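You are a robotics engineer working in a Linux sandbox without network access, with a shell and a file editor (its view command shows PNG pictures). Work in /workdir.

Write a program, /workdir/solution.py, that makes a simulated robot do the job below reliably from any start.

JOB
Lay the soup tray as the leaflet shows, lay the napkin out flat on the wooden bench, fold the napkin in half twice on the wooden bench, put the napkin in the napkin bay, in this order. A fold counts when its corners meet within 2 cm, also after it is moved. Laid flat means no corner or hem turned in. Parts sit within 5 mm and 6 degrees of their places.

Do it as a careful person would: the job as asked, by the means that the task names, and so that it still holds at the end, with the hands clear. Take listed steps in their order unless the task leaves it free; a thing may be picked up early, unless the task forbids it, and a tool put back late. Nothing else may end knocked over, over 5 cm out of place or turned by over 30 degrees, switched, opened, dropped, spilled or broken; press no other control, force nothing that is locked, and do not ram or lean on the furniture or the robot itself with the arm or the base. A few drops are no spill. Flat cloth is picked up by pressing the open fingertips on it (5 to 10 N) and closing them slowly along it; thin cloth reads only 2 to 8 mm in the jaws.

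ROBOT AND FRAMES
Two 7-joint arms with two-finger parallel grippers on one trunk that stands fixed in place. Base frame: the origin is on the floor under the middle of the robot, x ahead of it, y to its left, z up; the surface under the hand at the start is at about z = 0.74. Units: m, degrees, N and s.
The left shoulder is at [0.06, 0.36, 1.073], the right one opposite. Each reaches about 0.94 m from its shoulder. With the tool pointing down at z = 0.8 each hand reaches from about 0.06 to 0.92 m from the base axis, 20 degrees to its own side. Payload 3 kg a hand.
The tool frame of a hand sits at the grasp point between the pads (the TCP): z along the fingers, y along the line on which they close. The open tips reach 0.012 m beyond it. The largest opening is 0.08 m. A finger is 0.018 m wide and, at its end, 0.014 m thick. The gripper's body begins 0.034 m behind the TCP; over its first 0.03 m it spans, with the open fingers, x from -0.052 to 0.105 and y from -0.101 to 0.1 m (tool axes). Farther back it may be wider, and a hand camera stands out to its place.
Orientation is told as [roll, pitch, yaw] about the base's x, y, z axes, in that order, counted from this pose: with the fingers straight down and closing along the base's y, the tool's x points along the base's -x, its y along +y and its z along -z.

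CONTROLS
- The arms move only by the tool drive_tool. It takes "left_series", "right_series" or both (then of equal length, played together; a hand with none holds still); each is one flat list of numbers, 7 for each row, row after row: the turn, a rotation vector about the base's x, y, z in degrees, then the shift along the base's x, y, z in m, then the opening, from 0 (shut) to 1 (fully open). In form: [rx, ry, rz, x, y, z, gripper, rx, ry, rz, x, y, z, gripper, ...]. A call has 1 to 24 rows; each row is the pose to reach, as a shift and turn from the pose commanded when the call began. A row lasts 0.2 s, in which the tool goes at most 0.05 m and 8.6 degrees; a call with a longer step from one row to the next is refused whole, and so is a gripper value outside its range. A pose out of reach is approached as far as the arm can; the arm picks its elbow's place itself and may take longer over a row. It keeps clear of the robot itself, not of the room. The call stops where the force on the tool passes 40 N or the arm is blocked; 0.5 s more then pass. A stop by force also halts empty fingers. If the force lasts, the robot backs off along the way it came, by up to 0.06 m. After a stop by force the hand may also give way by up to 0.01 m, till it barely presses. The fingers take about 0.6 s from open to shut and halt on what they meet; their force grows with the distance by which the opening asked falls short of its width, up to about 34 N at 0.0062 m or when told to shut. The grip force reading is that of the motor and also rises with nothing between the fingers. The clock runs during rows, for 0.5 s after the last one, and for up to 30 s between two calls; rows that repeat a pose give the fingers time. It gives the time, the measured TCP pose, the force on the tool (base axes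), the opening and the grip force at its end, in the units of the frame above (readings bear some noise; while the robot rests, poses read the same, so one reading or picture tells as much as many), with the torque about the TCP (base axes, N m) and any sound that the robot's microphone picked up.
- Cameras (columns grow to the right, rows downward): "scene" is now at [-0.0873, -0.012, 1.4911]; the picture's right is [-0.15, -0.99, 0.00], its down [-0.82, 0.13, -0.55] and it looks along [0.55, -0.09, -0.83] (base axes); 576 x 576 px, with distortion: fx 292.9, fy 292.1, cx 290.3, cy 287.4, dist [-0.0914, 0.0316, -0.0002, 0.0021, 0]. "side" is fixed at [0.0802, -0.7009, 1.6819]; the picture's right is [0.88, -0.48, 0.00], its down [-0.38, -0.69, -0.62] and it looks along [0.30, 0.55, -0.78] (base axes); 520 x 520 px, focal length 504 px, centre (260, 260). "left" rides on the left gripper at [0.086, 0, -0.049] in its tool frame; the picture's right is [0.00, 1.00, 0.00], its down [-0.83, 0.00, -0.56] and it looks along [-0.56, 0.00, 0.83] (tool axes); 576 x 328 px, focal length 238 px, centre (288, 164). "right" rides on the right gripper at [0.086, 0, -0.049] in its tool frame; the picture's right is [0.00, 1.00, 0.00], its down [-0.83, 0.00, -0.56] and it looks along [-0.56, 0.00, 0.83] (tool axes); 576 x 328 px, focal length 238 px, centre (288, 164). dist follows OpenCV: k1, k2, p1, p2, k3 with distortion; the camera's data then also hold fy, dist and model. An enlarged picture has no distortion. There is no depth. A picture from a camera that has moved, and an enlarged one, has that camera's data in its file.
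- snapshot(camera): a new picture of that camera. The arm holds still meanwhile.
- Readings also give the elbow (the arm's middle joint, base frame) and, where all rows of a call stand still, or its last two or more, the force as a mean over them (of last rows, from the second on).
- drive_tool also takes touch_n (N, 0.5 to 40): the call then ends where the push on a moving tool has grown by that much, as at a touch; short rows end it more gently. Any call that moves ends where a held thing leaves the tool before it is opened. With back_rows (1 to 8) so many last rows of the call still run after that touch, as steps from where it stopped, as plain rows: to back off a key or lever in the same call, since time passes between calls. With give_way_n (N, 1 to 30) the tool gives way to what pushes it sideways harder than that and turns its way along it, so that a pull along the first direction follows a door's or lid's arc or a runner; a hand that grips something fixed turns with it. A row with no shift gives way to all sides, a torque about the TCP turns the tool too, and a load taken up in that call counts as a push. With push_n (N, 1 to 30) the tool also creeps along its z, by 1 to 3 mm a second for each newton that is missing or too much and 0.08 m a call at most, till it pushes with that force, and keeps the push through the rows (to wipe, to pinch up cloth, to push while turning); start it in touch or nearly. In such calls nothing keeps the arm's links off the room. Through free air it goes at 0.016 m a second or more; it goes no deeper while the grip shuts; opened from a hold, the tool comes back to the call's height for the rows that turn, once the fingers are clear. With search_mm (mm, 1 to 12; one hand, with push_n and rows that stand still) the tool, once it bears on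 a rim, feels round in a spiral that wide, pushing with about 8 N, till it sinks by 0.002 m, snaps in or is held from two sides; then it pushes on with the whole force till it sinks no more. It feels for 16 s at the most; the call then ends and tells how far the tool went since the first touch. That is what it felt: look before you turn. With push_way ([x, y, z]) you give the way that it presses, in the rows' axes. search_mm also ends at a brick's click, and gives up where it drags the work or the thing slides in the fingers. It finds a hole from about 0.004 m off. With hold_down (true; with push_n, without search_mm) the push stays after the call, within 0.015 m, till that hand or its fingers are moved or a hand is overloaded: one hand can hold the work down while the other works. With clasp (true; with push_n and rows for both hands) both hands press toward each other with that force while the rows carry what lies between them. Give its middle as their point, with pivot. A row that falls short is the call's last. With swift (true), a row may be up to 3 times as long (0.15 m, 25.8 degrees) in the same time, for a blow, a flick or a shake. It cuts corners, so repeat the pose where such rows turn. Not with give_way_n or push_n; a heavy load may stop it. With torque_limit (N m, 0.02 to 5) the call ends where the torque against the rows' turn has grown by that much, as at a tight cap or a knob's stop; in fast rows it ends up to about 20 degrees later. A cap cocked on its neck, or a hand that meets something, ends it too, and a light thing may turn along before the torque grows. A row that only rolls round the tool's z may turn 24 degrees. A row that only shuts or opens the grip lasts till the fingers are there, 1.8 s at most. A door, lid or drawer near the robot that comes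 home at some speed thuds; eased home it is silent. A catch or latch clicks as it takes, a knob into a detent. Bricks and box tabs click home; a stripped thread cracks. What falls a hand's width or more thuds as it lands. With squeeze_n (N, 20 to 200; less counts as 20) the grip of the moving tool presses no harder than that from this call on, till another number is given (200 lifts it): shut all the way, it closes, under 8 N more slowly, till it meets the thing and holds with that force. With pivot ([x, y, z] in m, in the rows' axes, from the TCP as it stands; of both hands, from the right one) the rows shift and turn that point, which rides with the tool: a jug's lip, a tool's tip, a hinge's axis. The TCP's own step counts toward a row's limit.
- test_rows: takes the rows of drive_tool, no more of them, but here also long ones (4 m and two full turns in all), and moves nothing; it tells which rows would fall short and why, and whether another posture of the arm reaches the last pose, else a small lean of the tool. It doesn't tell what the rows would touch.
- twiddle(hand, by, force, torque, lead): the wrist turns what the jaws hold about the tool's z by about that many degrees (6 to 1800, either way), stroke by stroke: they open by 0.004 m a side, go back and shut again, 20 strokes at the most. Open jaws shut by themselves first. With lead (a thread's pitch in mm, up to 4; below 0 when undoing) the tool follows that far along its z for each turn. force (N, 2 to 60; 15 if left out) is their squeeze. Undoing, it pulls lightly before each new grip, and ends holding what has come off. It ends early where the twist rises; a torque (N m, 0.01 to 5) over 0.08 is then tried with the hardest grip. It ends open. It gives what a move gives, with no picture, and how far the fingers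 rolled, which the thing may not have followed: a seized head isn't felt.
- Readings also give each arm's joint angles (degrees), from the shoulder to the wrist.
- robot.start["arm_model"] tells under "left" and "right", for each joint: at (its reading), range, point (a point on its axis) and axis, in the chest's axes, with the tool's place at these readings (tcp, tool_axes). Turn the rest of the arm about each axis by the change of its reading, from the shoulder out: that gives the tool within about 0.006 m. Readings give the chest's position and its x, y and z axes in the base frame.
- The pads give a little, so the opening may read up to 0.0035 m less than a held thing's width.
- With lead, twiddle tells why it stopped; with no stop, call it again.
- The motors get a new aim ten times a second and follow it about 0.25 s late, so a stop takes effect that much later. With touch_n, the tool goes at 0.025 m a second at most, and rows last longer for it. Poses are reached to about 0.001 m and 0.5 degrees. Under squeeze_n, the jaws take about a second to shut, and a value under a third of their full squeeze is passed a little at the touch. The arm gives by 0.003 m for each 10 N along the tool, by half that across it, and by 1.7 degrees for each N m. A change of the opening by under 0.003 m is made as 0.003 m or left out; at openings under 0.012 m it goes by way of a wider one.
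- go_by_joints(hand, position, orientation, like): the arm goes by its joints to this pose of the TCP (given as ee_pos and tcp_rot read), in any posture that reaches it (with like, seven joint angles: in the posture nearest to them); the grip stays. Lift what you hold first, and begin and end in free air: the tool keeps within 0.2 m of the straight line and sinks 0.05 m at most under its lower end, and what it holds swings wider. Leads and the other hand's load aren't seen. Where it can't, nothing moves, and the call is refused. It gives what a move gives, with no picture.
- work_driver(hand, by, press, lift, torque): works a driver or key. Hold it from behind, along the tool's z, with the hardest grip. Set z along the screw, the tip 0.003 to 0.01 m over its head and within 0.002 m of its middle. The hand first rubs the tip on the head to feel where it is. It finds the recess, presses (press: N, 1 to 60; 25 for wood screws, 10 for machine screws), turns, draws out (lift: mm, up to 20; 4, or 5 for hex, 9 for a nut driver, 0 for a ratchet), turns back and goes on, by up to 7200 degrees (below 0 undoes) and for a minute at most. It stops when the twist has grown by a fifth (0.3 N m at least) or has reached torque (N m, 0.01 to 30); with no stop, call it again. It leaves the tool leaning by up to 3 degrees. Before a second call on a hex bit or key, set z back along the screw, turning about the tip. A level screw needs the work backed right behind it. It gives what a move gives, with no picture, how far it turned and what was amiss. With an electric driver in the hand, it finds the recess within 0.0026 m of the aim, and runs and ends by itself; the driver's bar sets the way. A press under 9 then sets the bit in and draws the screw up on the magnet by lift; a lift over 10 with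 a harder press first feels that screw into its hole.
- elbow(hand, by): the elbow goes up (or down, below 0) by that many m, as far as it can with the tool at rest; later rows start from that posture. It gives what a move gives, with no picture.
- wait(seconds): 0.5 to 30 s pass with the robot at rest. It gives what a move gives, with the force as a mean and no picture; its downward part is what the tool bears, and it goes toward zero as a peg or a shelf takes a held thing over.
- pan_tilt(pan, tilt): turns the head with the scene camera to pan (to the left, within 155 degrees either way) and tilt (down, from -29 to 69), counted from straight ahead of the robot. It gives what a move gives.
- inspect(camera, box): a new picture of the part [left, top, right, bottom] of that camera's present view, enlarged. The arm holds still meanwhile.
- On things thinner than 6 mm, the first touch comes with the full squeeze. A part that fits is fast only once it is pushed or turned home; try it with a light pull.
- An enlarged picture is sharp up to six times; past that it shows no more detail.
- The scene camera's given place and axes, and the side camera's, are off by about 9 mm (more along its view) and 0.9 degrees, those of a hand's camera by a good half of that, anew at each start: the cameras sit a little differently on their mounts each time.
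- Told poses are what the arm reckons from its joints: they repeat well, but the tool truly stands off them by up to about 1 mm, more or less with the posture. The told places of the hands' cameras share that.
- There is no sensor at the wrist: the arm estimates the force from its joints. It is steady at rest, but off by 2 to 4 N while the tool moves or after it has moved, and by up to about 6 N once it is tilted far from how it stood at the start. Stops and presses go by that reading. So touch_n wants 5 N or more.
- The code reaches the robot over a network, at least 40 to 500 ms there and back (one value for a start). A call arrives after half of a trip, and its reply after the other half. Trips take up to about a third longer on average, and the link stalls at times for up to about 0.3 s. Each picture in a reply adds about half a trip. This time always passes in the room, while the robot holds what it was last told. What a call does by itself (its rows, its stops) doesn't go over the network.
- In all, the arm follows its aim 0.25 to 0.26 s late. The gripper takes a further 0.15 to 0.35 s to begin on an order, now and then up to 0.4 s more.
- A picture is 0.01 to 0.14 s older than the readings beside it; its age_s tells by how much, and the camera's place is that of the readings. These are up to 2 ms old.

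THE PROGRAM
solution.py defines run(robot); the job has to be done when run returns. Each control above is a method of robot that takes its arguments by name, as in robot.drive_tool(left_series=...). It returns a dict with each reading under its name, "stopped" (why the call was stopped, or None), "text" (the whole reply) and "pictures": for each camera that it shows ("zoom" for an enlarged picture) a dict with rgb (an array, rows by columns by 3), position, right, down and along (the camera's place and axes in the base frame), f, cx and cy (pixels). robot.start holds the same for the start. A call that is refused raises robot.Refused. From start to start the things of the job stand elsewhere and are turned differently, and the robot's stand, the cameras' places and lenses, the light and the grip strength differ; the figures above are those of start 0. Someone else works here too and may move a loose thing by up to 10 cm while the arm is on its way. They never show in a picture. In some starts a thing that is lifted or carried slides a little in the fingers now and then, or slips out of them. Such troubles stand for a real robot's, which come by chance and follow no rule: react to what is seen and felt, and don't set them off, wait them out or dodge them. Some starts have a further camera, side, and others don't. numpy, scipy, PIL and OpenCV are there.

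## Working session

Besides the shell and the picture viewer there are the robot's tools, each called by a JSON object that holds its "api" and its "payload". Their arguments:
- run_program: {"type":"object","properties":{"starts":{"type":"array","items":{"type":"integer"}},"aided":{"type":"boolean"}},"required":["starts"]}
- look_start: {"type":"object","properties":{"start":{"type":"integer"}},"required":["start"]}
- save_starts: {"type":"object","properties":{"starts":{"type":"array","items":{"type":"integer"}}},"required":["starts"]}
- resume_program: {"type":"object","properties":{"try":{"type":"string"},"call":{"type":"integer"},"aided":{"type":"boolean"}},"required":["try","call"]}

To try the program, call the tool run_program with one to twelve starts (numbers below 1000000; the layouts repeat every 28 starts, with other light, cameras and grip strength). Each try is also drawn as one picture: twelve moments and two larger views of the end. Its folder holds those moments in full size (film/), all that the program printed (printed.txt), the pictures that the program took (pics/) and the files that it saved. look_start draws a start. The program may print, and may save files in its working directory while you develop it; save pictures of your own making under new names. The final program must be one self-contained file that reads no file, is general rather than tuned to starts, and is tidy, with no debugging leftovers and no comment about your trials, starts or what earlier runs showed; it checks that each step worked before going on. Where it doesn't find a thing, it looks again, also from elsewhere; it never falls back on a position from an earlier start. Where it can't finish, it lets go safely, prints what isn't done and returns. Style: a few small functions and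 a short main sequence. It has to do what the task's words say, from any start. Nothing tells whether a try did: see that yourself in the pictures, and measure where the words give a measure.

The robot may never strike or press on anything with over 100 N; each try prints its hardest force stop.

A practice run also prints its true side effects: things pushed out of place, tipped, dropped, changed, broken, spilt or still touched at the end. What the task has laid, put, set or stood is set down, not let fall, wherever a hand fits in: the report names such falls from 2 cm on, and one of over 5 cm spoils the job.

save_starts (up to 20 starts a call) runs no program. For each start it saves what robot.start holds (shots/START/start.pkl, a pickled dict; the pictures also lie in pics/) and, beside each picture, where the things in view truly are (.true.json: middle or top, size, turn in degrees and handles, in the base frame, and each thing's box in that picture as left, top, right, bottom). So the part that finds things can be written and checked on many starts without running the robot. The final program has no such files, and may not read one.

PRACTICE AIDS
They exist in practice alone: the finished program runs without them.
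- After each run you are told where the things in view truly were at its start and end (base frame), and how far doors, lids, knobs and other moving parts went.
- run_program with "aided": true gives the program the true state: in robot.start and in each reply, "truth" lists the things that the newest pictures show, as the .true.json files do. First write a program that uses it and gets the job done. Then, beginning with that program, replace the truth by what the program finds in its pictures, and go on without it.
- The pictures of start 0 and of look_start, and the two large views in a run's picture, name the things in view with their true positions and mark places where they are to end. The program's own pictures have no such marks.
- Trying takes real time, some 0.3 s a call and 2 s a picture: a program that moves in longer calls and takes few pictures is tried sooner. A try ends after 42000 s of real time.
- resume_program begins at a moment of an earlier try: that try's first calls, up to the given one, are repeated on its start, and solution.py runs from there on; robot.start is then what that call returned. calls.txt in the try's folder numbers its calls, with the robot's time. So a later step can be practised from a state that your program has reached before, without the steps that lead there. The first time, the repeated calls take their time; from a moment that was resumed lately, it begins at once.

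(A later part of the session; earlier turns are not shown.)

```bash
cd /workdir; cat part/82_spreading*
```

```text
# ---------------------------------------------------------------- spreading the napkin

def sides_of(corners):
    return np.linalg.norm(np.roll(corners, -1, 0) - corners, axis=1)


def flaws(sheet):
    """The worst flaw of the nearly flat napkin's outline, where 1 is the limit."""
    corners, hems = sheet.corners(90), sheet.hems()
    apart = np.linalg.norm(corners[:, None] - sheet.outline, axis=2)
    tucked = 1 - uniform_filter1d(np.where(apart.min(0) > 0.035, hems, 1), 12, mode="wrap").min()
    notch = (((np.roll(sheet.outline, 7, 0) + np.roll(sheet.outline, -7, 0)) / 2 - sheet.outline) * -sheet.inward).sum(1).max()
    note("flat?", sheet.share, sides_of(corners), apart.min(1), hems.mean(), tucked, notch)  # DEV
    return max((1.02 - sheet.share) / 0.04, (SIDE - sides_of(corners).min()) / 0.013, apart.min(1).max() / 0.013,
               tucked / 0.55, notch / 0.005, (1 - hems.mean()) / 0.1)


def dog_ears(bench, sheet):
    """Those corners of the nearly flat napkin that enlarged pictures show to be turned in."""
    corners = sheet.corners(90)
    gaps = [sheet.enlarged(bench.arms, xy + 0.025 * unit(corners.mean(0) - xy), 0.075).bluntness(xy) for xy in corners]
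    note_ears(corners, gaps)  # DEV
    return [xy for xy, gap in zip(corners, gaps) if gap > 0.007]


def snug(sheet, hold):
    """The hold, moved across its line till each hand is at the edge of the cloth."""
    depths, inward = np.arange(-0.012, 0.03, 0.001), -towards(hold.way)
    left, right = (xy + depths[sheet.sample(sheet.mask, xy + depths[:, None] * inward).argmax()] * inward for xy in hold.ends.values())
    return Hold((left + right) / 2, hold.line + (heading(left - right) - hold.line + 180) % 360 - 180, hold.side, distance(left, right) / 2)


def choose_hold(bench, sheet, ease, failed, last, ears):
    """The best hold on one hem: wide, at corners, and rather not on the hem that was held last or at a dog-ear.

    Returns it and the ways, counted from its line, that the corners in it face; or None.
    """
    relief, points, count = bench.relief(), sheet.outline.copy(), len(sheet.outline)
    is_tip = np.zeros(count, bool)
    for k, point in sheet.tips().items():
        points[np.arange(k - 2, k + 3) % count], is_tip[np.arange(k - 2, k + 3) % count] = point, True
    first, steps = (index.ravel() for index in np.mgrid[0:count, 36:min(count // 2, 82) + 1])
    final = (first + steps) % count
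    a, b = points[first], points[final]
    chords, along = np.linalg.norm(b - a, axis=1), unit(b - a)
    inward = along[:, ::-1] * [-1, 1]
    sums = np.cumsum(np.tile(np.maximum(sheet.hems(), 0.65 * sheet.grain()), 2))
    score = ramp((sums[first + steps - 5] - sums[first + 5]) / (steps - 10), 0.35, 0.9)
    score *= (0.004 * steps < 1.04 * chords) & (chords < 1.03 * SIDE)
    for end, index, way in ((a, first, 1), (b, final, -1)):
        score *= (unit(points[(index + 6 * way) % count] - end) * way * along).sum(1) > 0.93
        for depth in (0.012, PLEAT + FOOT + 0.008):
            score *= sheet.sample(sheet.mask, end + 0.008 * way * along + depth * inward) > 0
    score *= chords + 0.07 * is_tip[first] * (is_tip[final] | (along @ towards(68) > 0)) + 0.07 * is_tip[final]
    if last is not None:
        score *= np.where(inward @ towards(last.way) < -0.8, 0.55, 1)
    for xy in ears:
        score *= np.where(np.minimum(*np.linalg.norm([a - xy, b - xy], axis=2)) < 0.05, 0.5, 1)
    for hold in failed:
        score *= (np.linalg.norm((a + b) / 2 - hold.middle, axis=1) > 0.025) | (abs(chords / 2 - INSET - hold.half) > 0.02)
    best, seen = (0.035, None), set()
    for k in np.argsort(-score)[:np.count_nonzero(score)]:
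        if score[k] > best[0] and (key := (first[k] // 3, final[k] // 3)) not in seen:
            seen.add(key)
            hold = Hold.between(a[k], b[k], INSET)
            value = score[k] * ease[hold.side, hold.half > 0.12] * (1 - hold_effort(relief, hold) / 16)
            if value > best[0] and is_free(bench, relief, np.array([a[k], b[k]]), 0.005):
                best = value, (snug(sheet, hold), [90 + 90 * side * hold.side for side, index in ((-1, first[k]), (1, final[k])) if is_tip[index]])
    note("choice", best[0], best[1] and (str(best[1][0]), best[1][1], hold_effort(relief, best[1][0])), is_tip.sum() // 5)  # DEV
    return best[1]


def lay_crowding(relief, end):
    """How near the hands come to other things while they draw the napkin out to this end and let go of it."""
    steps = [*SLOPE[2:], (-0.035, 0.042, -13), *LANDING, (0.01, 0.008, 0, FULLY_OPEN)]
    return max(relief.crowding(hand_points(step[3] if step[3:] else 0) @ rotation.T + position)
               for hold in (end, widest(end)) for step in steps for position, rotation in hold.poses(*step).values())


def plan_lay(relief, squares, hold, corners):
    """The cost and end of the best lay by this hold: one that leaves the hem wanted next, that at a held corner, within reach."""
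    options, wide, best = [], hold.half > 0.12, (np.inf, None)
    places = [(np.cos(np.radians(corners[0])), 0), (0, 5), (-1, 8)] if len(corners) == 1 else [(0, 0), (-1, 3)]
    for hems in squares:
        for way, (cost, hem, halving) in hems.items():
            folding = min(halving, hems[(way + 90) % 360][2] + 6)
            beside = min(hems[round(hem.line + a) % 360][0] for a in corners or (0, 180))
            later = 0.25 * min(hems[(way + 180) % 360][0], 12) + 0.5 * min(folding, 20) if wide else 0.6 * min(beside, 16)
            for shift, extra in places[:1 if wide else 3] if hem.side == hold.side and cost < 25 else ():
                end = hold.to(hem.middle + shift * (hem.half - hold.half) * towards(hem.line), hem.line)
                options.append((hold_effort(relief, end) + hang_effort(end, -SWEEP) + later + extra, end))
    for cost, end in sorted(options, key=lambda option: option[0]):
        if cost < best[0]:
            best = min(best, (cost + 2 * lay_crowding(relief, end), end), key=lambda option: option[0])
    note("ends", [(str(best[1]), best[0])])  # DEV
    return best


def ease_of_lays(relief, squares):
    """How well, from 0 to 1, the napkin can be laid by a hem on either side of it, held narrowly or at full width."""
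    return {(side, half > 0.12): ramp(plan_lay(relief, squares, Hold((0, 0), 90, side, half), [])[0], 50, 25)
            for side in (-1, 1) for half in (0.09, 0.139)}


def lay_by_two(bench, squares, hold, corners):
    """Lift the napkin by its hem and draw it out on the bench. Returns where that hem lies now."""
    arms, (cost, end) = bench.arms, plan_lay(bench.relief(), squares, hold, corners)
    require(cost < 55, "there is no room on the bench for the napkin")
    if len(corners) == 2 and hold.half > 0.125:
        hover(bench, hold.wider(-0.025).astride(0.08), GAPE)
        hold = aim_at_corners(bench, hold)
        end = hold.to(end.middle, end.line)
    else:
        hover(bench, hold.astride(0.045), GAPE)
    take(arms, hold, towards(hold.way))
    carry(arms, hold, end, -SWEEP, HANG)
    end = draw_taut(arms, end, -SWEEP)
    require(not arms.go(*(end.poses(*step) for step in SLOPE), step=0.035), "the napkin could not be drawn out")
    set_down(arms, end)
    return end


def kite_pose(head, way, back, z):
    """The left hand's pose so far back from where it lays the napkin's head."""
    return fingertips(head - back * towards(way), z, tool(way % 180 - 90))


def plan_kite(bench):
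    """The place and the way to which one hand best draws the napkin, so that both can then take a hem beside its head."""
    def cost(kite):
        head, way = kite
        right, left = head - 0.28 * towards(way + np.array([20, -20])).T
        hems = [min(hold_effort(relief, hem), 20) for hem in (Hold.between(right, head, 0.03), Hold.between(head, left, 0.03))]
        at_head, at_tail = (effort(relief, {"left": kite_pose(head, way, back, 0.01)}) for back in (0, 0.33))
        return sum(hems) + 2 * at_head + min(at_tail, 20) / 2 + 10 * stretch("left", *eased("left", *kite_pose(head, way, 0.41, 0.41))) ** 2

    relief, shape = bench.relief(), np.array([(0.03, 0), (-0.12, 0.06), (-0.12, -0.06), (-0.25, 0.11), (-0.25, -0.11), (-0.33, -0.08), (-0.39, 0)])
    kites = [(np.array([x, bench.left - y]), way) for x in np.arange(0.47, 0.8, 0.03) for y in np.arange(0.05, 0.5, 0.03)
             for way in (*range(30, 101, 10), *range(220, 281, 10))]
    kites = [(head, way) for head, way in kites if is_free(bench, relief, on_tray([*head, way], shape), 0.01)]
    require(kites, "there is no room on the bench for the napkin")
    note("kite", min(kites, key=cost), min(map(cost, kites)))  # DEV
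    return min(kites, key=cost)


def choose_pinch(bench, sheet, shunned):
    """The left hand's pose for a pinch at a corner of the cloth, or else at its edge, but on the tray in its middle."""
    def cost(option):
        xy, extra, (position, rotation) = option
        return (effort(relief, {"left": (position - 0.008 * UP, rotation)}) + extra - 10 * distance(xy, sheet.middle)
                + sum(8 * ramp(distance(xy, place), 0.16, 0.04) for place in shunned))

    relief, tips, options = bench.relief(), sheet.tips(), []
    places = [(sheet.outline[k] + 0.028 * sheet.inward[k], 4 * (k not in tips)) for k in [*tips, *range(0, len(sheet.outline), 6)]]
    if bench.is_on_tray(sheet.middle):
        places = [(sheet.middle + 0.02 * towards(a), 0) for a in range(0, 360, 45)]
    for xy, extra in places:
        if sheet.sample(sheet.mask, xy + 0.012 * towards(np.arange(0, 360, 60)).T).all() and xy[0] > bench.front + 0.03 and xy[1] < bench.left - 0.03:
            z, bearing = 0.016 + 0.008 * bench.is_on_tray(xy), heading(xy - SHOULDER["left"][:2])
            options += [(xy, extra + abs(lean) / 20, fingertips(xy, z, tool(bearing + yaw, lean)))
                        for yaw, lean in ((0, 0), (-60, 0), (-120, 0), (60, 0), (0, -12), (0, -20), (-170, 20), (-170, 30))]
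    require(options, "the napkin lies where it cannot be picked up")
    note("by one", min(map(cost, options)), min(options, key=cost)[:2])  # DEV
    return min(options, key=cost)[2]


def lay_by_one(bench, pose, head, way):
    """Lift the napkin with the left hand and draw it out along way, up to the place for its head."""
    arms, length = bench.arms, 0.39
    hover(bench, {"left": pose}, 0.04)
    pinch(arms, ["left"], np.zeros(2))
    middle = head - length / 2 * towards(way)
    lift = [(pose[0] + (length + 0.03 if bench.is_on_tray(pose[0]) else 0.1) * UP, pose[1]),
            (at(pose[0][:2] + 0.3 * (middle - pose[0][:2]), BENCH + length + 0.05), pose[1])]
    slope = [kite_pose(head, way, z, z) for z in (length + 0.02, 0.3, 0.2, 0.1, 0.008)]
    stopped = arms.go(*({"left": eased("left", *step)} for step in lift + slope[:1]), step=0.04, hold=2)
    require(not stopped and not arms.go(*({"left": eased("left", *step)} for step in slope[1:]), step=0.04), "the napkin could not be carried")
    press(arms, ["left"])
    work_fingers(arms, ["left"], 0.04, np.zeros(2))


def spread(bench, squares, near):
    """Lay the napkin out again and again, each time by a longer stretch of hem, till it lies flat.

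    Returns it and the hold on the hem that was laid last, if any.
    """
    (head, way), ease = plan_kite(bench), ease_of_lays(bench.relief(), squares)
    holds, shunned, last, most, stalled = [], [], None, 0, 0
    for tries in range(60):
        sheet = look_at_napkin(bench, near)
        ears = dog_ears(bench, sheet) if sheet.share > 0.95 else []
        if sheet.share > 0.95 and flaws(sheet) < 1 + 0.4 * ramp(tries, 14, 30) and not ears:
            if min(hold_effort(bench.relief(), hold) for hold in creases(sheet.corners(90))) < 14:
                return sheet, last
        require(_D["sim"] < _D.get("limit", 1e9), "out of practice time")  # DEV
        most, stalled = (sheet.share, 0) if sheet.share > most + 0.05 else (most, stalled + (not holds))
        choice = choose_hold(bench, sheet, ease, holds[:-2], last, ears) if stalled < (10 if sheet.share > 0.8 else 4) else None
        try:
            if choice:
                holds.append(choice[0])
                end = lay_by_two(bench, squares, *choice)
                holds, shunned, last, near = [], [], end, end.middle - SIDE / 2 * towards(end.way)
            else:
                pose = choose_pinch(bench, sheet, shunned)
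                shunned.append(pose[0])
                lay_by_one(bench, pose, head, way)
                holds, shunned, last, near, most = [], [head], None, head - 0.16 * towards(way), 0
        except Unfinished as trouble:
            note("TROUBLE", trouble)  # DEV
            near = sheet.middle
        withdraw(bench)
    raise Unfinished("the napkin could not be laid flat")
```

```bash
cd /workdir; cat part/85_folding* part/90_main*; cat dev/full_run.py
```

```text
# ---------------------------------------------------------------- folding the napkin

# A folded napkin is taken by its faces where it juts out over the bench's left edge, ASIDE from its corners.
JUT, ASIDE = 0.025, 0.066
# The way of the fold from hanging free to lying: how far it is from its end, how high, and how far the hands lean.
DRAPE = [(0.19, 0.168, 38), (0.16, 0.138, 38), (0.12, 0.102, 38), (0.07, 0.06, 38), (0.04, 0.035, 38), (0, 0.035, 38)]


def drape(end):
    return [end.poses(PLEAT + FOOT - back, z, tilt) for back, z, tilt in DRAPE]


def plan_fold(bench, corners, last):
    """The middle line by which the flat napkin is best taken, rather the one that halves the hem held last, and where it is to end."""
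    def cost(end):
        middle = end.middle - SIDE / 4 * towards(end.way)
        is_clear = is_free(bench, relief, on_tray([*middle, end.way], box((-0.09, -0.155, 0), (0.085, 0.155, 0), 0.03)), 0.008)
        sliding, way = effort(relief, {"left": fingertips(middle + 0.08 * towards(end.line), 0.014, tool(0))}), drape(end)
        leaning = max(abs(rotation[2, 0]) for poses in way for _, rotation in poses.values())
        return (max(awkwardness(relief, poses) for poses in way) + crossing(end, PLEAT + FOOT) / 2 + sliding + 20 * leaning
                + abs(end.line - 90) / 4 + 8 * (bench.left - middle[1]) + 100 * (not is_clear))

    relief, holds = bench.relief(), creases(corners)
    hold = min(holds, key=lambda hold: hold_effort(relief, hold) + (6 * (towards(hold.line) @ towards(last.line)) ** 2 if last else 0))
    ends = [Hold((x, bench.left - y), line, side, hold.half) for x in np.arange(0.42, 0.68, 0.02) for y in np.arange(0.17, 0.33, 0.03)
            for line in (70, 80, 90) for side in (-1, 1)]
    end = min(ends, key=cost)
    note("fold 1", str(hold), hold_effort(relief, hold), str(end), cost(end), "last", str(last))  # DEV
    return next(other for other in holds if other.side == end.side and abs(other.line - hold.line) < 1), end


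def fold_once(bench, sheet, last):
    """Lift the flat napkin by its middle line and lay it down with both halves together.

    Returns the strip and the way that its open edge faces.
    """
    arms, (hold, end) = bench.arms, plan_fold(bench, sheet.corners(90), last)
    hover(bench, hold.astride(0.045), GAPE)
    take(arms, hold, np.zeros(2))
    carry(arms, hold, end, PLEAT + FOOT - DRAPE[0][0], *DRAPE[0][1:])
    stopped = arms.go(*drape(end)[1:], step=0.02, hold=1)
    note_cloth(arms, "draped")  # DEV
    require(not stopped and holding(arms) == list(HANDS), "the napkin could not be laid down folded")
    let_slip(bench, {hand: position - 0.03 * rotation[:, 2] for hand, (position, rotation) in drape(end)[-1].items()})
    strip = look_at_napkin(bench, end.middle - SIDE / 4 * towards(end.way), 0.3)
    note("strip", sides_of(strip.corners(end.line)), strip.share)  # DEV
    note_fold(1)  # DEV
    require(np.all(abs(sides_of(strip.corners(end.line)) - [SIDE, SIDE / 2, SIDE, SIDE / 2]) < 0.014), "the first fold is not even")
    return strip, end.way + 180


def slide(bench, start, end, spin, yaw=0):
    """Press the open left fingertips on the napkin and draw it along, turning it by spin."""
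    arms = bench.arms
    hover(bench, {"left": fingertips(start, 0.014 + 0.01 * bench.is_on_tray(start), tool(yaw - spin / 2))}, 0.05)
    press(arms, ["left"])
    z = arms.pose("left")[0][2]
    arms.go({"left": (at(end, z), tool(yaw + spin / 2))}, rows=int(max(distance(start, end) / 0.012, abs(spin) / 4)) + 1, hold=2, push_n=7)
    withdraw(bench)


def bring_to_edge(bench, sheet, way):
    """Slide the napkin till its side that faces way juts out. Returns its corners, those of that side first and as if level."""
    corners = sheet.corners(way + 90)
    lengths = sides_of(corners)[[3, 1], None]
    for _ in range(6):
        along = unit((corners[:2] - corners[:1:-1]).sum(0))
        corners[:2] = corners[:1:-1] + lengths * along
        front, spin = corners[:2].mean(0), (270 - heading(along)) % 360 - 180
        note("edge", front[1] - bench.left, spin, corners)  # DEV
        if abs(front[1] - bench.left - JUT) < 0.005 and abs(spin) < 7:
            return corners
        start = front - 0.07 * along
        end = np.array([np.clip(start[0], 0.53, 0.6), bench.left + JUT - 0.07])
        slide(bench, start, end, spin)
        corners = look_at_napkin(bench, end + [0, 0.07 - lengths.mean() / 2], 0.2 + lengths.mean() / 2.3).corners(180)
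    raise Unfinished("the napkin could not be brought to the bench's edge")


def take_by_faces(bench, corners, side, aside):
    """Grip the drooping side from below and above, near its far (side 1) or near corner. Returns where the fingertips are."""
    arms, along = bench.arms, unit((corners[:2] - corners[:1:-1]).sum(0))
    way, xy = heading(along), corners[int(side < 0)] + side * aside * unit(corners[1] - corners[0])
    xy += along * (bench.left + 0.0025 - xy[1]) / along[1]

    def jaws(out, z, opening):
        return {"left": (*fingertips(xy + (out - opening / 4) * along, z + 0.433 * opening, tool(way - 90), way, 60), opening)}

    bench.travel("left", *jaws(0.08, 0.07, 0.07)["left"])
    require(not arms.go(jaws(0.06, -0.034, 0.07), jaws(0, -0.034, 0.07), step=0.03, hold=1), "the hand cannot get to the bench's edge")
    arms.go(jaws(0, -0.002, 0.04), jaws(0, 0, 0.008), rows=4)
    arms.shut(["left"])
    note_snap(arms, "face", None, ["left"])  # DEV
    require(holding(arms) == ["left"], "the fingers missed the napkin")
    return xy


def let_slip(bench, away):
    """Open the fingers wide under the napkin's edge and draw each hand away to its position."""
    bench.arms.go({hand: (None, None, GAPE) for hand in away}, rows=4, hold=2)
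    note_cloth(bench.arms, "open")  # DEV
    bench.arms.go({hand: (position,) for hand, position in away.items()}, step=0.012, hold=1)
    withdraw(bench)


def fold_again(bench, strip, side):
    """Take the strip's left end by its faces and roll it over onto its right end."""
    arms, corners = bench.arms, bring_to_edge(bench, strip, 90)
    start, back = take_by_faces(bench, corners, side, ASIDE), unit((corners[:1:-1] - corners[:2]).sum(0))
    way, end = heading(back), 2 * (corners.mean(0) - start) @ back - 0.01
    arc = [fingertips(start + run * back, z, tool(way + 90), way, tilt) for run, z, tilt in (
        (0.01, 0.02, -56), (0.04, 0.05, -25), (0.09, 0.07, 10), (0.14, 0.07, 35), (0.2, 0.055, 40), (end, 0.035, 40))]
    note("arc", bench.relief().crowding(hand_points(GAPE) @ arc[-1][1].T + arc[-1][0]))  # DEV
    stopped = arms.go(*({"left": pose} for pose in arc), step=0.02, hold=1)
    note_snap(arms, "turned", None, ["left"])  # DEV
    require(not stopped and holding(arms) == ["left"], "the napkin could not be turned over")
    let_slip(bench, {"left": arc[-1][0] - 0.03 * arc[-1][1][:, 2]})
    quarter = look_at_napkin(bench, corners.mean(0) + SIDE / 4 * back, 0.26)
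    note("quarter", sides_of(quarter.corners(90)), quarter.share)  # DEV
    note_fold(2)  # DEV
    require(np.all(abs(sides_of(quarter.corners(90)) - SIDE / 2) < 0.017), "the second fold is not even")
    return quarter


def plan_bay(bench, hang, aside):
    """The poses that lay the napkin into the bay and leave it; it hangs so far below the fingers, so far to one side."""
    def poses(way, yaw, tilt):
        end = on_tray(bench.tray, BAY) + (hang - SIDE / 4 - 0.01) * towards(way) + 0.75 * aside * towards(yaw)
        steps = [(-hang - 0.008, 0.27), (-hang - 0.008, hang + 0.02), (-hang, hang - 0.002), (-hang / 2 + 0.012, hang / 2 + 0.022),
                 (0, 0.025 + max(tilt, 0) / 2000), (0.045, 0.055)]
        return [fingertips(end + run * towards(way), z + FLOOR - BENCH, tool(yaw), way, tilt) for run, z in steps]

    def cost(option):
        way = poses(*option)
        strained = max(strain("left", *pose) for pose in way[1:])
        crowding = max(relief.crowding(hand_points(GAPE) @ rotation.T + position) for position, rotation in way[2:])
        return crowding + 1.5 * strained ** 2 + 40 * max(strained - 0.9, 0) + (40 - option[2]) / 8

    relief = bench.relief()
    options = [(way, way + a, tilt) for way in bench.tray[2] + np.arange(0, 360, 90) for a in (-90, 90) for tilt in (40, 33, 26, 18, 10, 0, -12)]
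    note("bay", min(options, key=cost), min(map(cost, options)))  # DEV
    return poses(*min(options, key=cost))


def put_in_bay(bench, quarter, side):
    """Take the folded napkin by its faces next to its corners, and lay it into the bay."""
    arms, corners = bench.arms, bring_to_edge(bench, quarter, 90 - 90 * side)
    bench.follow_tray("left", bench.view("left", bench.tray, 0.34, heading(at(bench.tray, 0) - SHOULDER["left"]), 10))
    start = take_by_faces(bench, corners, side, 0.058)
    way = heading((corners[:2] - corners[:1:-1]).sum(0))
    poses = plan_bay(bench, (start - corners[2:].mean(0)) @ towards(way), (start - corners.mean(0)) @ towards(way - 90))
    lift = [fingertips(start - back * towards(way), z, tool(way - 90), way, tilt) for back, z, tilt in ((0.005, 0.03, 50), (0.08, 0.12, 15), (0.12, 0.27, 0))]
    arms.go(*({"left": pose} for pose in lift), step=0.025)
    bench.travel("left", *eased("left", *poses[0]))
    note_cloth(arms, "over bay")  # DEV
    stopped = arms.go({"left": poses[1]}, step=0.035, hold=3) or arms.go(*({"left": pose} for pose in poses[2:-1]), step=0.015, hold=1)
    note_snap(arms, "in bay", None, ["left"])  # DEV
    require(not stopped and holding(arms) == ["left"], "the napkin could not be carried")
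    let_slip(bench, {"left": poses[-1][0]})


def settle_in_bay(bench):
    """See that the napkin lies folded within the bay; slide it in where it rests on a wall."""
    middle, relief = on_tray(bench.tray, BAY), bench.relief()
    for _ in range(4):
        sheet = look_at_napkin(bench, middle, 0.26)
        corners, reach = sheet.corners(bench.tray[2]), abs(in_tray(bench.tray, sheet.outline) - BAY).max()
        note("laid", sides_of(corners), reach)  # DEV
        note_fold(3)  # DEV
        note_quarter(bench, corners)  # DEV
        require(reach < 0.15 and 0.11 < sides_of(corners).min() and sides_of(corners).max() < 0.185, "the napkin did not come to lie well in its bay")
        if reach < 0.106:
            return
        yaw = min(range(-120, 61, 15), key=lambda yaw: sum(effort(relief, {"left": fingertips(xy, 0.012, tool(yaw))}) for xy in (middle, sheet.middle)))
        spin = (bench.tray[2] - heading(corners[1] - corners[0] + corners[2] - corners[3]) + 180) % 360 - 180
        slide(bench, corners.mean(0), middle, spin, yaw)
    raise Unfinished("the napkin is not in its bay")


def serve_napkin(bench):
    """Spread, fold and put away the napkin; whatever does not come out well is begun anew."""
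    squares, near = survey(bench), (0.8, bench.left - 0.2)
    bench.travel("right", *STANDBY)
    for _ in range(6):
        sheet, last = spread(bench, squares, near)
        note_fold(0)  # DEV
        try:
            strip, way = fold_once(bench, sheet, last)
            side = np.sign(towards(way)[0])
            bench.rest("right")
            put_in_bay(bench, fold_again(bench, strip, side), side)
            settle_in_bay(bench)
            return bench.rest("left")
        except Unfinished as trouble:
            note("TROUBLE", trouble)  # DEV
            withdraw(bench)
            near = sheet.middle
    raise Unfinished("the napkin could not be folded evenly")


# ---------------------------------------------------------------- the job

def look_round(bench):
    """Find the tray with each hand's camera, the bench's edges, the leaflet and the tableware."""
    bench.rest("right")
    bench.find_tray("left")
    bench.find_edges()
    bench.rest("left")
    bench.find_tray("right")
    bench.find_leaflet()
    bench.find_pieces(WARE)


def stand_clear(bench):
    """Set down whatever is still held and take both hands away."""
    arms = bench.arms
    if bench.held:
        descend(arms, "right", at(arms.pose("right")[0], BENCH + 0.012), arms.pose("right")[1])
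        let_go(arms, min(WIDTHS[bench.held.kind] + 0.009, FULLY_OPEN))
        bench.held = None
    for step in (withdraw, lambda bench: bench.rest("right"), lambda bench: bench.rest("left")):
        with contextlib.suppress(Unfinished):
            step(bench)


def run(robot):
    bench = Bench(Arms(robot))
    steps = [(look_round, "find the things"), (lay_tray, "lay the tray"),
             (serve_napkin, "lay the napkin flat, fold it twice and put it in its bay"), (check_tray, "check the tray once more")]
    try:
        while steps:
            steps[0][0](bench)
            note_step(bench, steps[0][1])  # DEV
            steps.pop(0)
    except (Unfinished, robot.Refused) as trouble:
        print(f"Stopped, because {trouble}. Not done:", "; ".join(name for _, name in steps))
    stand_clear(bench)
def start_no(robot):
    return _STARTS.get(tuple(float(x) for x in np.round(robot.start['left_ee_pos'],3)),0)
_run,_stand,_look,_put=run,stand_clear,look_at_napkin,put_in_bay
def look_at_napkin(bench,xy,span=0.42):
    sheet=_look(bench,xy,span)
    if span<0.35 and sheet.share<0.35:
        p=sheet.view.project(np.c_[sheet.outline,np.full(len(sheet.outline),BENCH+.005)]); a,b=p.min(0)-12,p.max(0)+12
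        with contextlib.suppress(Exception): bench.arms.look('left',[int(max(a[0],0)),int(max(a[1],0)),int(min(b[0],576)),int(min(b[1],328))]); note('  zoom',_D['n'])
    return sheet
def stand_clear(bench):
    note('JOB END t=%d'%_D['sim'])
    try:
        while _D['sim']<_D['limit']-330 and bench.pieces and not bench.held and bench.left:
            serve_napkin(bench); note('DONE t=%d'%_D['sim'])
    except Unfinished as trouble: note('UNFINISHED',trouble)
    _stand(bench)
def run(robot):
    _D['watch']=True; _D['limit']=1900; s=start_no(robot); _D['snaps']=('in bay',); _D['c']=s
    note('start',s)
    robot.pan_tilt(pan=10,tilt=52)
    try: _run(robot); note('END')
    except Exception:
        import traceback; note('CRASH',traceback.format_exc())
_STARTS={(0.496, 0.175, 1.02): 0, (0.518, 0.177, 1.041): 1, (0.601, 0.231, 1.052): 2, (0.539, 0.196, 1.068): 3, (0.577, 0.224, 1.039): 4, (0.5, 0.152, 0.999): 5, (0.602, 0.341, 1.073): 6, (0.406, 0.056, 1.067): 7, (0.508, 0.179, 1.046): 8, (0.632, 0.28, 1.065): 9, (0.546, 0.287, 1.076): 10, (0.437, 0.278, 1.038): 11, (0.613, 0.281, 1.048): 12, (0.541, 0.272, 1.045): 13, (0.594, 0.186, 0.999): 14, (0.601, 0.212, 1.014): 15, (0.477, 0.274, 1.029): 16, (0.605, 0.242, 1.035): 17, (0.596, 0.336, 0.978): 18, (0.629, 0.187, 1.016): 19, (0.54, 0.174, 1.031): 20, (0.581, 0.255, 1.047): 21, (0.65, 0.253, 1.061): 22, (0.619, 0.213, 0.978): 23, (0.637, 0.162, 1.003): 24, (0.577, 0.165, 1.036): 25, (0.564, 0.221, 0.999): 26, (0.492, 0.18, 1.069): 27}
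```

```bash
cd /workdir; cat part/70_napkin*; cat tools/seq.py | head -50
```

```text
# ---------------------------------------------------------------- seeing the napkin

SIDE, PIXEL = 0.30, 0.001


def line_through(points):
    """The line that fits these points best, in homogeneous form."""
    dx, dy, x, y = cv2.fitLine(np.float32(points * 1000), cv2.DIST_HUBER, 2, 0.01, 0.01)[:, 0]
    return np.cross([x / 1000, y / 1000, 1], [dx, dy, 0])


class Sheet:
    """The napkin as seen from straight above. Its outline runs anticlockwise, in steps of 4 mm."""

    def __init__(self, view, middle, z):
        self.view, self.z, self.corner = view, z, np.asarray(middle[:2]) - 0.4
        tint, free = (ground(view, image, z, self.corner, (800, 800), PIXEL) for image in (view.tint, view.free))
        self.white = ramp(tint[..., 0], 0.8, 0.2).astype(np.float32)
        red = cv2.morphologyEx(np.uint8((tint[..., 0] > 0.4) & (tint[..., 1] < 0.05)) & free, cv2.MORPH_OPEN, np.ones((3, 3)))
        cloth = (tint[..., 0] - 2 * tint[..., 1] > 0.36) & cv2.dilate(red, disc(0.014)) & free
        cloth = cv2.morphologyEx(cloth, cv2.MORPH_CLOSE, disc(0.014))
        rim = max(cv2.findContours(cloth, cv2.RETR_EXTERNAL, cv2.CHAIN_APPROX_NONE)[0], key=cv2.contourArea, default=np.zeros((1, 1, 2), int))
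        self.mask = cv2.fillPoly(np.zeros_like(cloth), [rim], 1)
        self.share = self.mask.sum() * (PIXEL / SIDE) ** 2
        self.whole = not (cv2.dilate(self.mask, disc(0.008)) > free).any()
        rim = gaussian_filter1d(self.corner + PIXEL * rim[:, 0, ::-1], 2.5, axis=0, mode="wrap")
        run = np.r_[0, np.cumsum(np.linalg.norm(np.diff(rim, axis=0), axis=1))]
        self.outline = np.array([np.interp(np.arange(0, run[-1] + 1e-6, 0.004), run, rim[:, k]) for k in (0, 1)]).T
        self.inward = unit(np.roll(self.outline, -2, 0) - np.roll(self.outline, 2, 0))[:, ::-1] * [-1, 1]
        self.middle = (self.outline.min(0) + self.outline.max(0)) / 2

    def sample(self, image, xy):
        return map_coordinates(image, np.moveaxis((xy - self.corner) / PIXEL, -1, 0), order=1)

    def enlarged(self, arms, xy, reach):
        """What lies within reach of this place, from an enlarged picture of the left camera, which has not moved since."""
        pixels = self.view.project(np.array([at(xy + reach * towards(a), self.z) for a in range(0, 360, 45)]))
        part = np.clip([pixels.min(0), pixels.max(0)], 0, self.view.free.shape[::-1])
        return Sheet(arms.look("left", [int(value) for value in part.ravel()]), xy, self.z)

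    def bluntness(self, xy):
        """How far the corner about here falls short of the point where its two edges meet."""
        k = np.linalg.norm(self.outline - xy, axis=1).argmin()
        edges = [line_through(self.outline[(k + way * np.arange(6, 14)) % len(self.outline)]) for way in (1, -1)]
        point = np.cross(*edges)
        return np.linalg.norm(self.outline - point[:2] / point[2], axis=1).min()

    def hems(self):
        """How much each place of the outline is a hem: red at first, with a white line running along behind."""
        depths = np.arange(0.008, 0.043, 0.002)
        inward = unit(gaussian_filter1d(self.inward, 2, axis=0, mode="wrap"))
        across = self.sample(self.white * self.mask, self.outline[:, None] + depths[:, None] * inward[:, None])
        across = uniform_filter1d(across, 10, axis=0, mode="wrap")
        return ramp(across[:, depths > 0.024].max(1) - across[:, depths < 0.021].max(1), 0.2, 0.5)

    def grain(self):
        """How much each place of the outline runs along the lines of the pattern."""
        dx, dy = np.gradient(cv2.GaussianBlur(self.white, (0, 0), 2)) * cv2.erode(self.mask, disc(0.012))
        size, bearing = np.hypot(dx, dy), 4 * np.arctan2(dy, dx)
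        total, cos, sin = (self.sample(cv2.GaussianBlur(size * part, (0, 0), 12), self.outline + 0.02 * self.inward)
                           for part in (1, np.cos(bearing), np.sin(bearing)))
        bearing = 4 * np.arctan2(*gaussian_filter1d(self.inward, 3, axis=0, mode="wrap").T[::-1])
        return ramp((cos * np.cos(bearing) + sin * np.sin(bearing)) / (total + 1e-6), 0.1, 0.5)

    def tips(self):
        """The square corners of the outline that look like the napkin's own: {place in the outline: point}."""
        outline, depths, tips = self.outline, np.arange(0.006, 0.058, 0.002), {}
        lines = [np.exp(-((depths - margin) / 0.005) ** 2) for margin in np.arange(0.024, 0.043, 0.003)]
        jut = ((np.roll(outline, 8, 0) / 2 + np.roll(outline, -8, 0) / 2 - outline) * self.inward).sum(1)
        for k in np.flatnonzero((jut > 0.012) & (jut == maximum_filter1d(jut, 11, mode="wrap"))):
            ahead, behind = (outline[(k + way * np.array([3, 7, 12])) % len(outline)] for way in (1, -1))
            a, b = unit(ahead[2] - ahead[0]), unit(behind[2] - behind[0])
            if 55 < angle(a, b) < 125:
                point = ahead[1] + a * np.linalg.solve(np.c_[a, -b], behind[1] - ahead[1])[0]
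                white = self.sample(self.white * self.mask, point + depths[:, None, None] * a + depths[:, None] * b)
                if max(np.corrcoef(white.ravel(), np.maximum.outer(p, q).ravel())[0, 1] for p in lines for q in lines) > 0.62:
                    tips[k] = point
        return tips

    def corner_near(self, xy, ways):
        """The corner about here between the edges that face these two ways, or None."""
        axes = towards(np.array(ways)).T
        near = (self.outline - xy) @ axes.T
        near = near[abs(near).max(1) < 0.08]
        tip = near[near.sum(1).argmax()] if len(near) else np.ones(2)
        return xy + near[np.linalg.norm(near - tip, axis=1) < 0.009].max(0) @ axes if abs(tip).max() < 0.05 else None

    def corners(self, line):
        """The corners of the quadrangle that fits the outline, anticlockwise; the first side runs about along line."""
        slope = -cv2.minAreaRect(np.float32(self.outline * [1000, -1000]))[2]
        slope += 90 * round((line - slope) / 90)
        lines = []
        for a in slope + np.arange(0, 360, 90):
            along, depth = (self.outline @ np.array([towards(a), towards(a + 90)]).T).T
            along, depth = ramp(along, along.min(), along.max()), ramp(depth, depth.min(), depth.max())
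            lines.append(line_through(self.outline[(abs(along - 0.5) < 0.36) & (depth < 0.4)]))
        crossings = np.cross(np.roll(lines, 1, axis=0), lines)
        return crossings[:, :2] / crossings[:, 2:]


def look_at_napkin(bench, xy, span=0.42):
    """The napkin as the left camera shows it from above, sought from this place on."""
    for place in (xy, (0.75, bench.left - 0.2), (0.45, bench.left - 0.22), bench.tray, (0.8, bench.left - 0.25)):
        for _ in range(5):
            yaw, slant = (30, 5) if place[1] < -0.05 else (0, np.clip((place[0] - 0.55) * 120, 0, 30))
            view = bench.view("left", place[:2] + 0.1 * span * towards(yaw), span, yaw, slant)
            sheet = Sheet(view.without(bench.pieces), place, FLOOR if bench.is_on_tray(place) else BENCH + 0.001)
            note_sheet(sheet)  # DEV
            if sheet.share < 0.06:
                break
            if sheet.whole and distance(sheet.middle, place) < 0.12:
                return sheet
            place, span = sheet.middle + 0.5 * (not sheet.whole) * (sheet.middle - place[:2]), min(span + 0.03, 0.5)
        else:
            return sheet
    raise Unfinished("the napkin was not found")
import sys,re,glob
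for d in sorted(glob.glob('/workdir/runs/%s_start*'%sys.argv[1]),key=lambda d:int(d.split('start')[-1])):
    out=[]
    try: L=open(d+'/log.txt').read().splitlines()
    except: continue
    for l in L:
        if l.startswith(' sheet'):
            m=re.search(r'v(\d+) share ([\d.]+) whole (\d)',l)
            s='v%s:%.2f'%(m[1],float(m[2]))
            if out and out[-1].startswith('v'): out[-1]=s
            else: out.append(s)
        elif l.startswith('choice') and 'None' not in l:
            m=re.search(r'choice ([\d.]+) \(\(\[(\S+) (\S+)\] (\S+) (\S+) (\S+)\) \((.*?)\)',l)
            out.append('2H(sc%.2f L%d s%s w%d c%d'%(float(m[1]),float(m[4]),m[5],2000*float(m[6]),len(m[7].split())))
        elif l.startswith('lay ') and out[-1].startswith('2H'):
            m=re.search(r'lay \(\[(\S+) (\S+)\] (\S+)',l); out[-1]+=' >L%d)'%float(m[3])
        elif l.startswith('by one'): out.append('1H')
        elif l.startswith('TROUBLE'): out.append('!'+{'carried':'carry','napkin':'miss','even':'uneven','down':'down'}.get(l.split()[-1],l[8:40]) if 'cannot get' not in l else '!get')
        elif l.startswith('STAGE'): out.append('**S%s %s %s'%(l.split()[1],l.split()[2],l.split(' d ')[-1].split(' K')[0].replace(' ','')))
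        elif l.startswith(('DONE','CRASH')): out.append(l[:5])
    print(d.split('_')[-1],' '.join(out))
```

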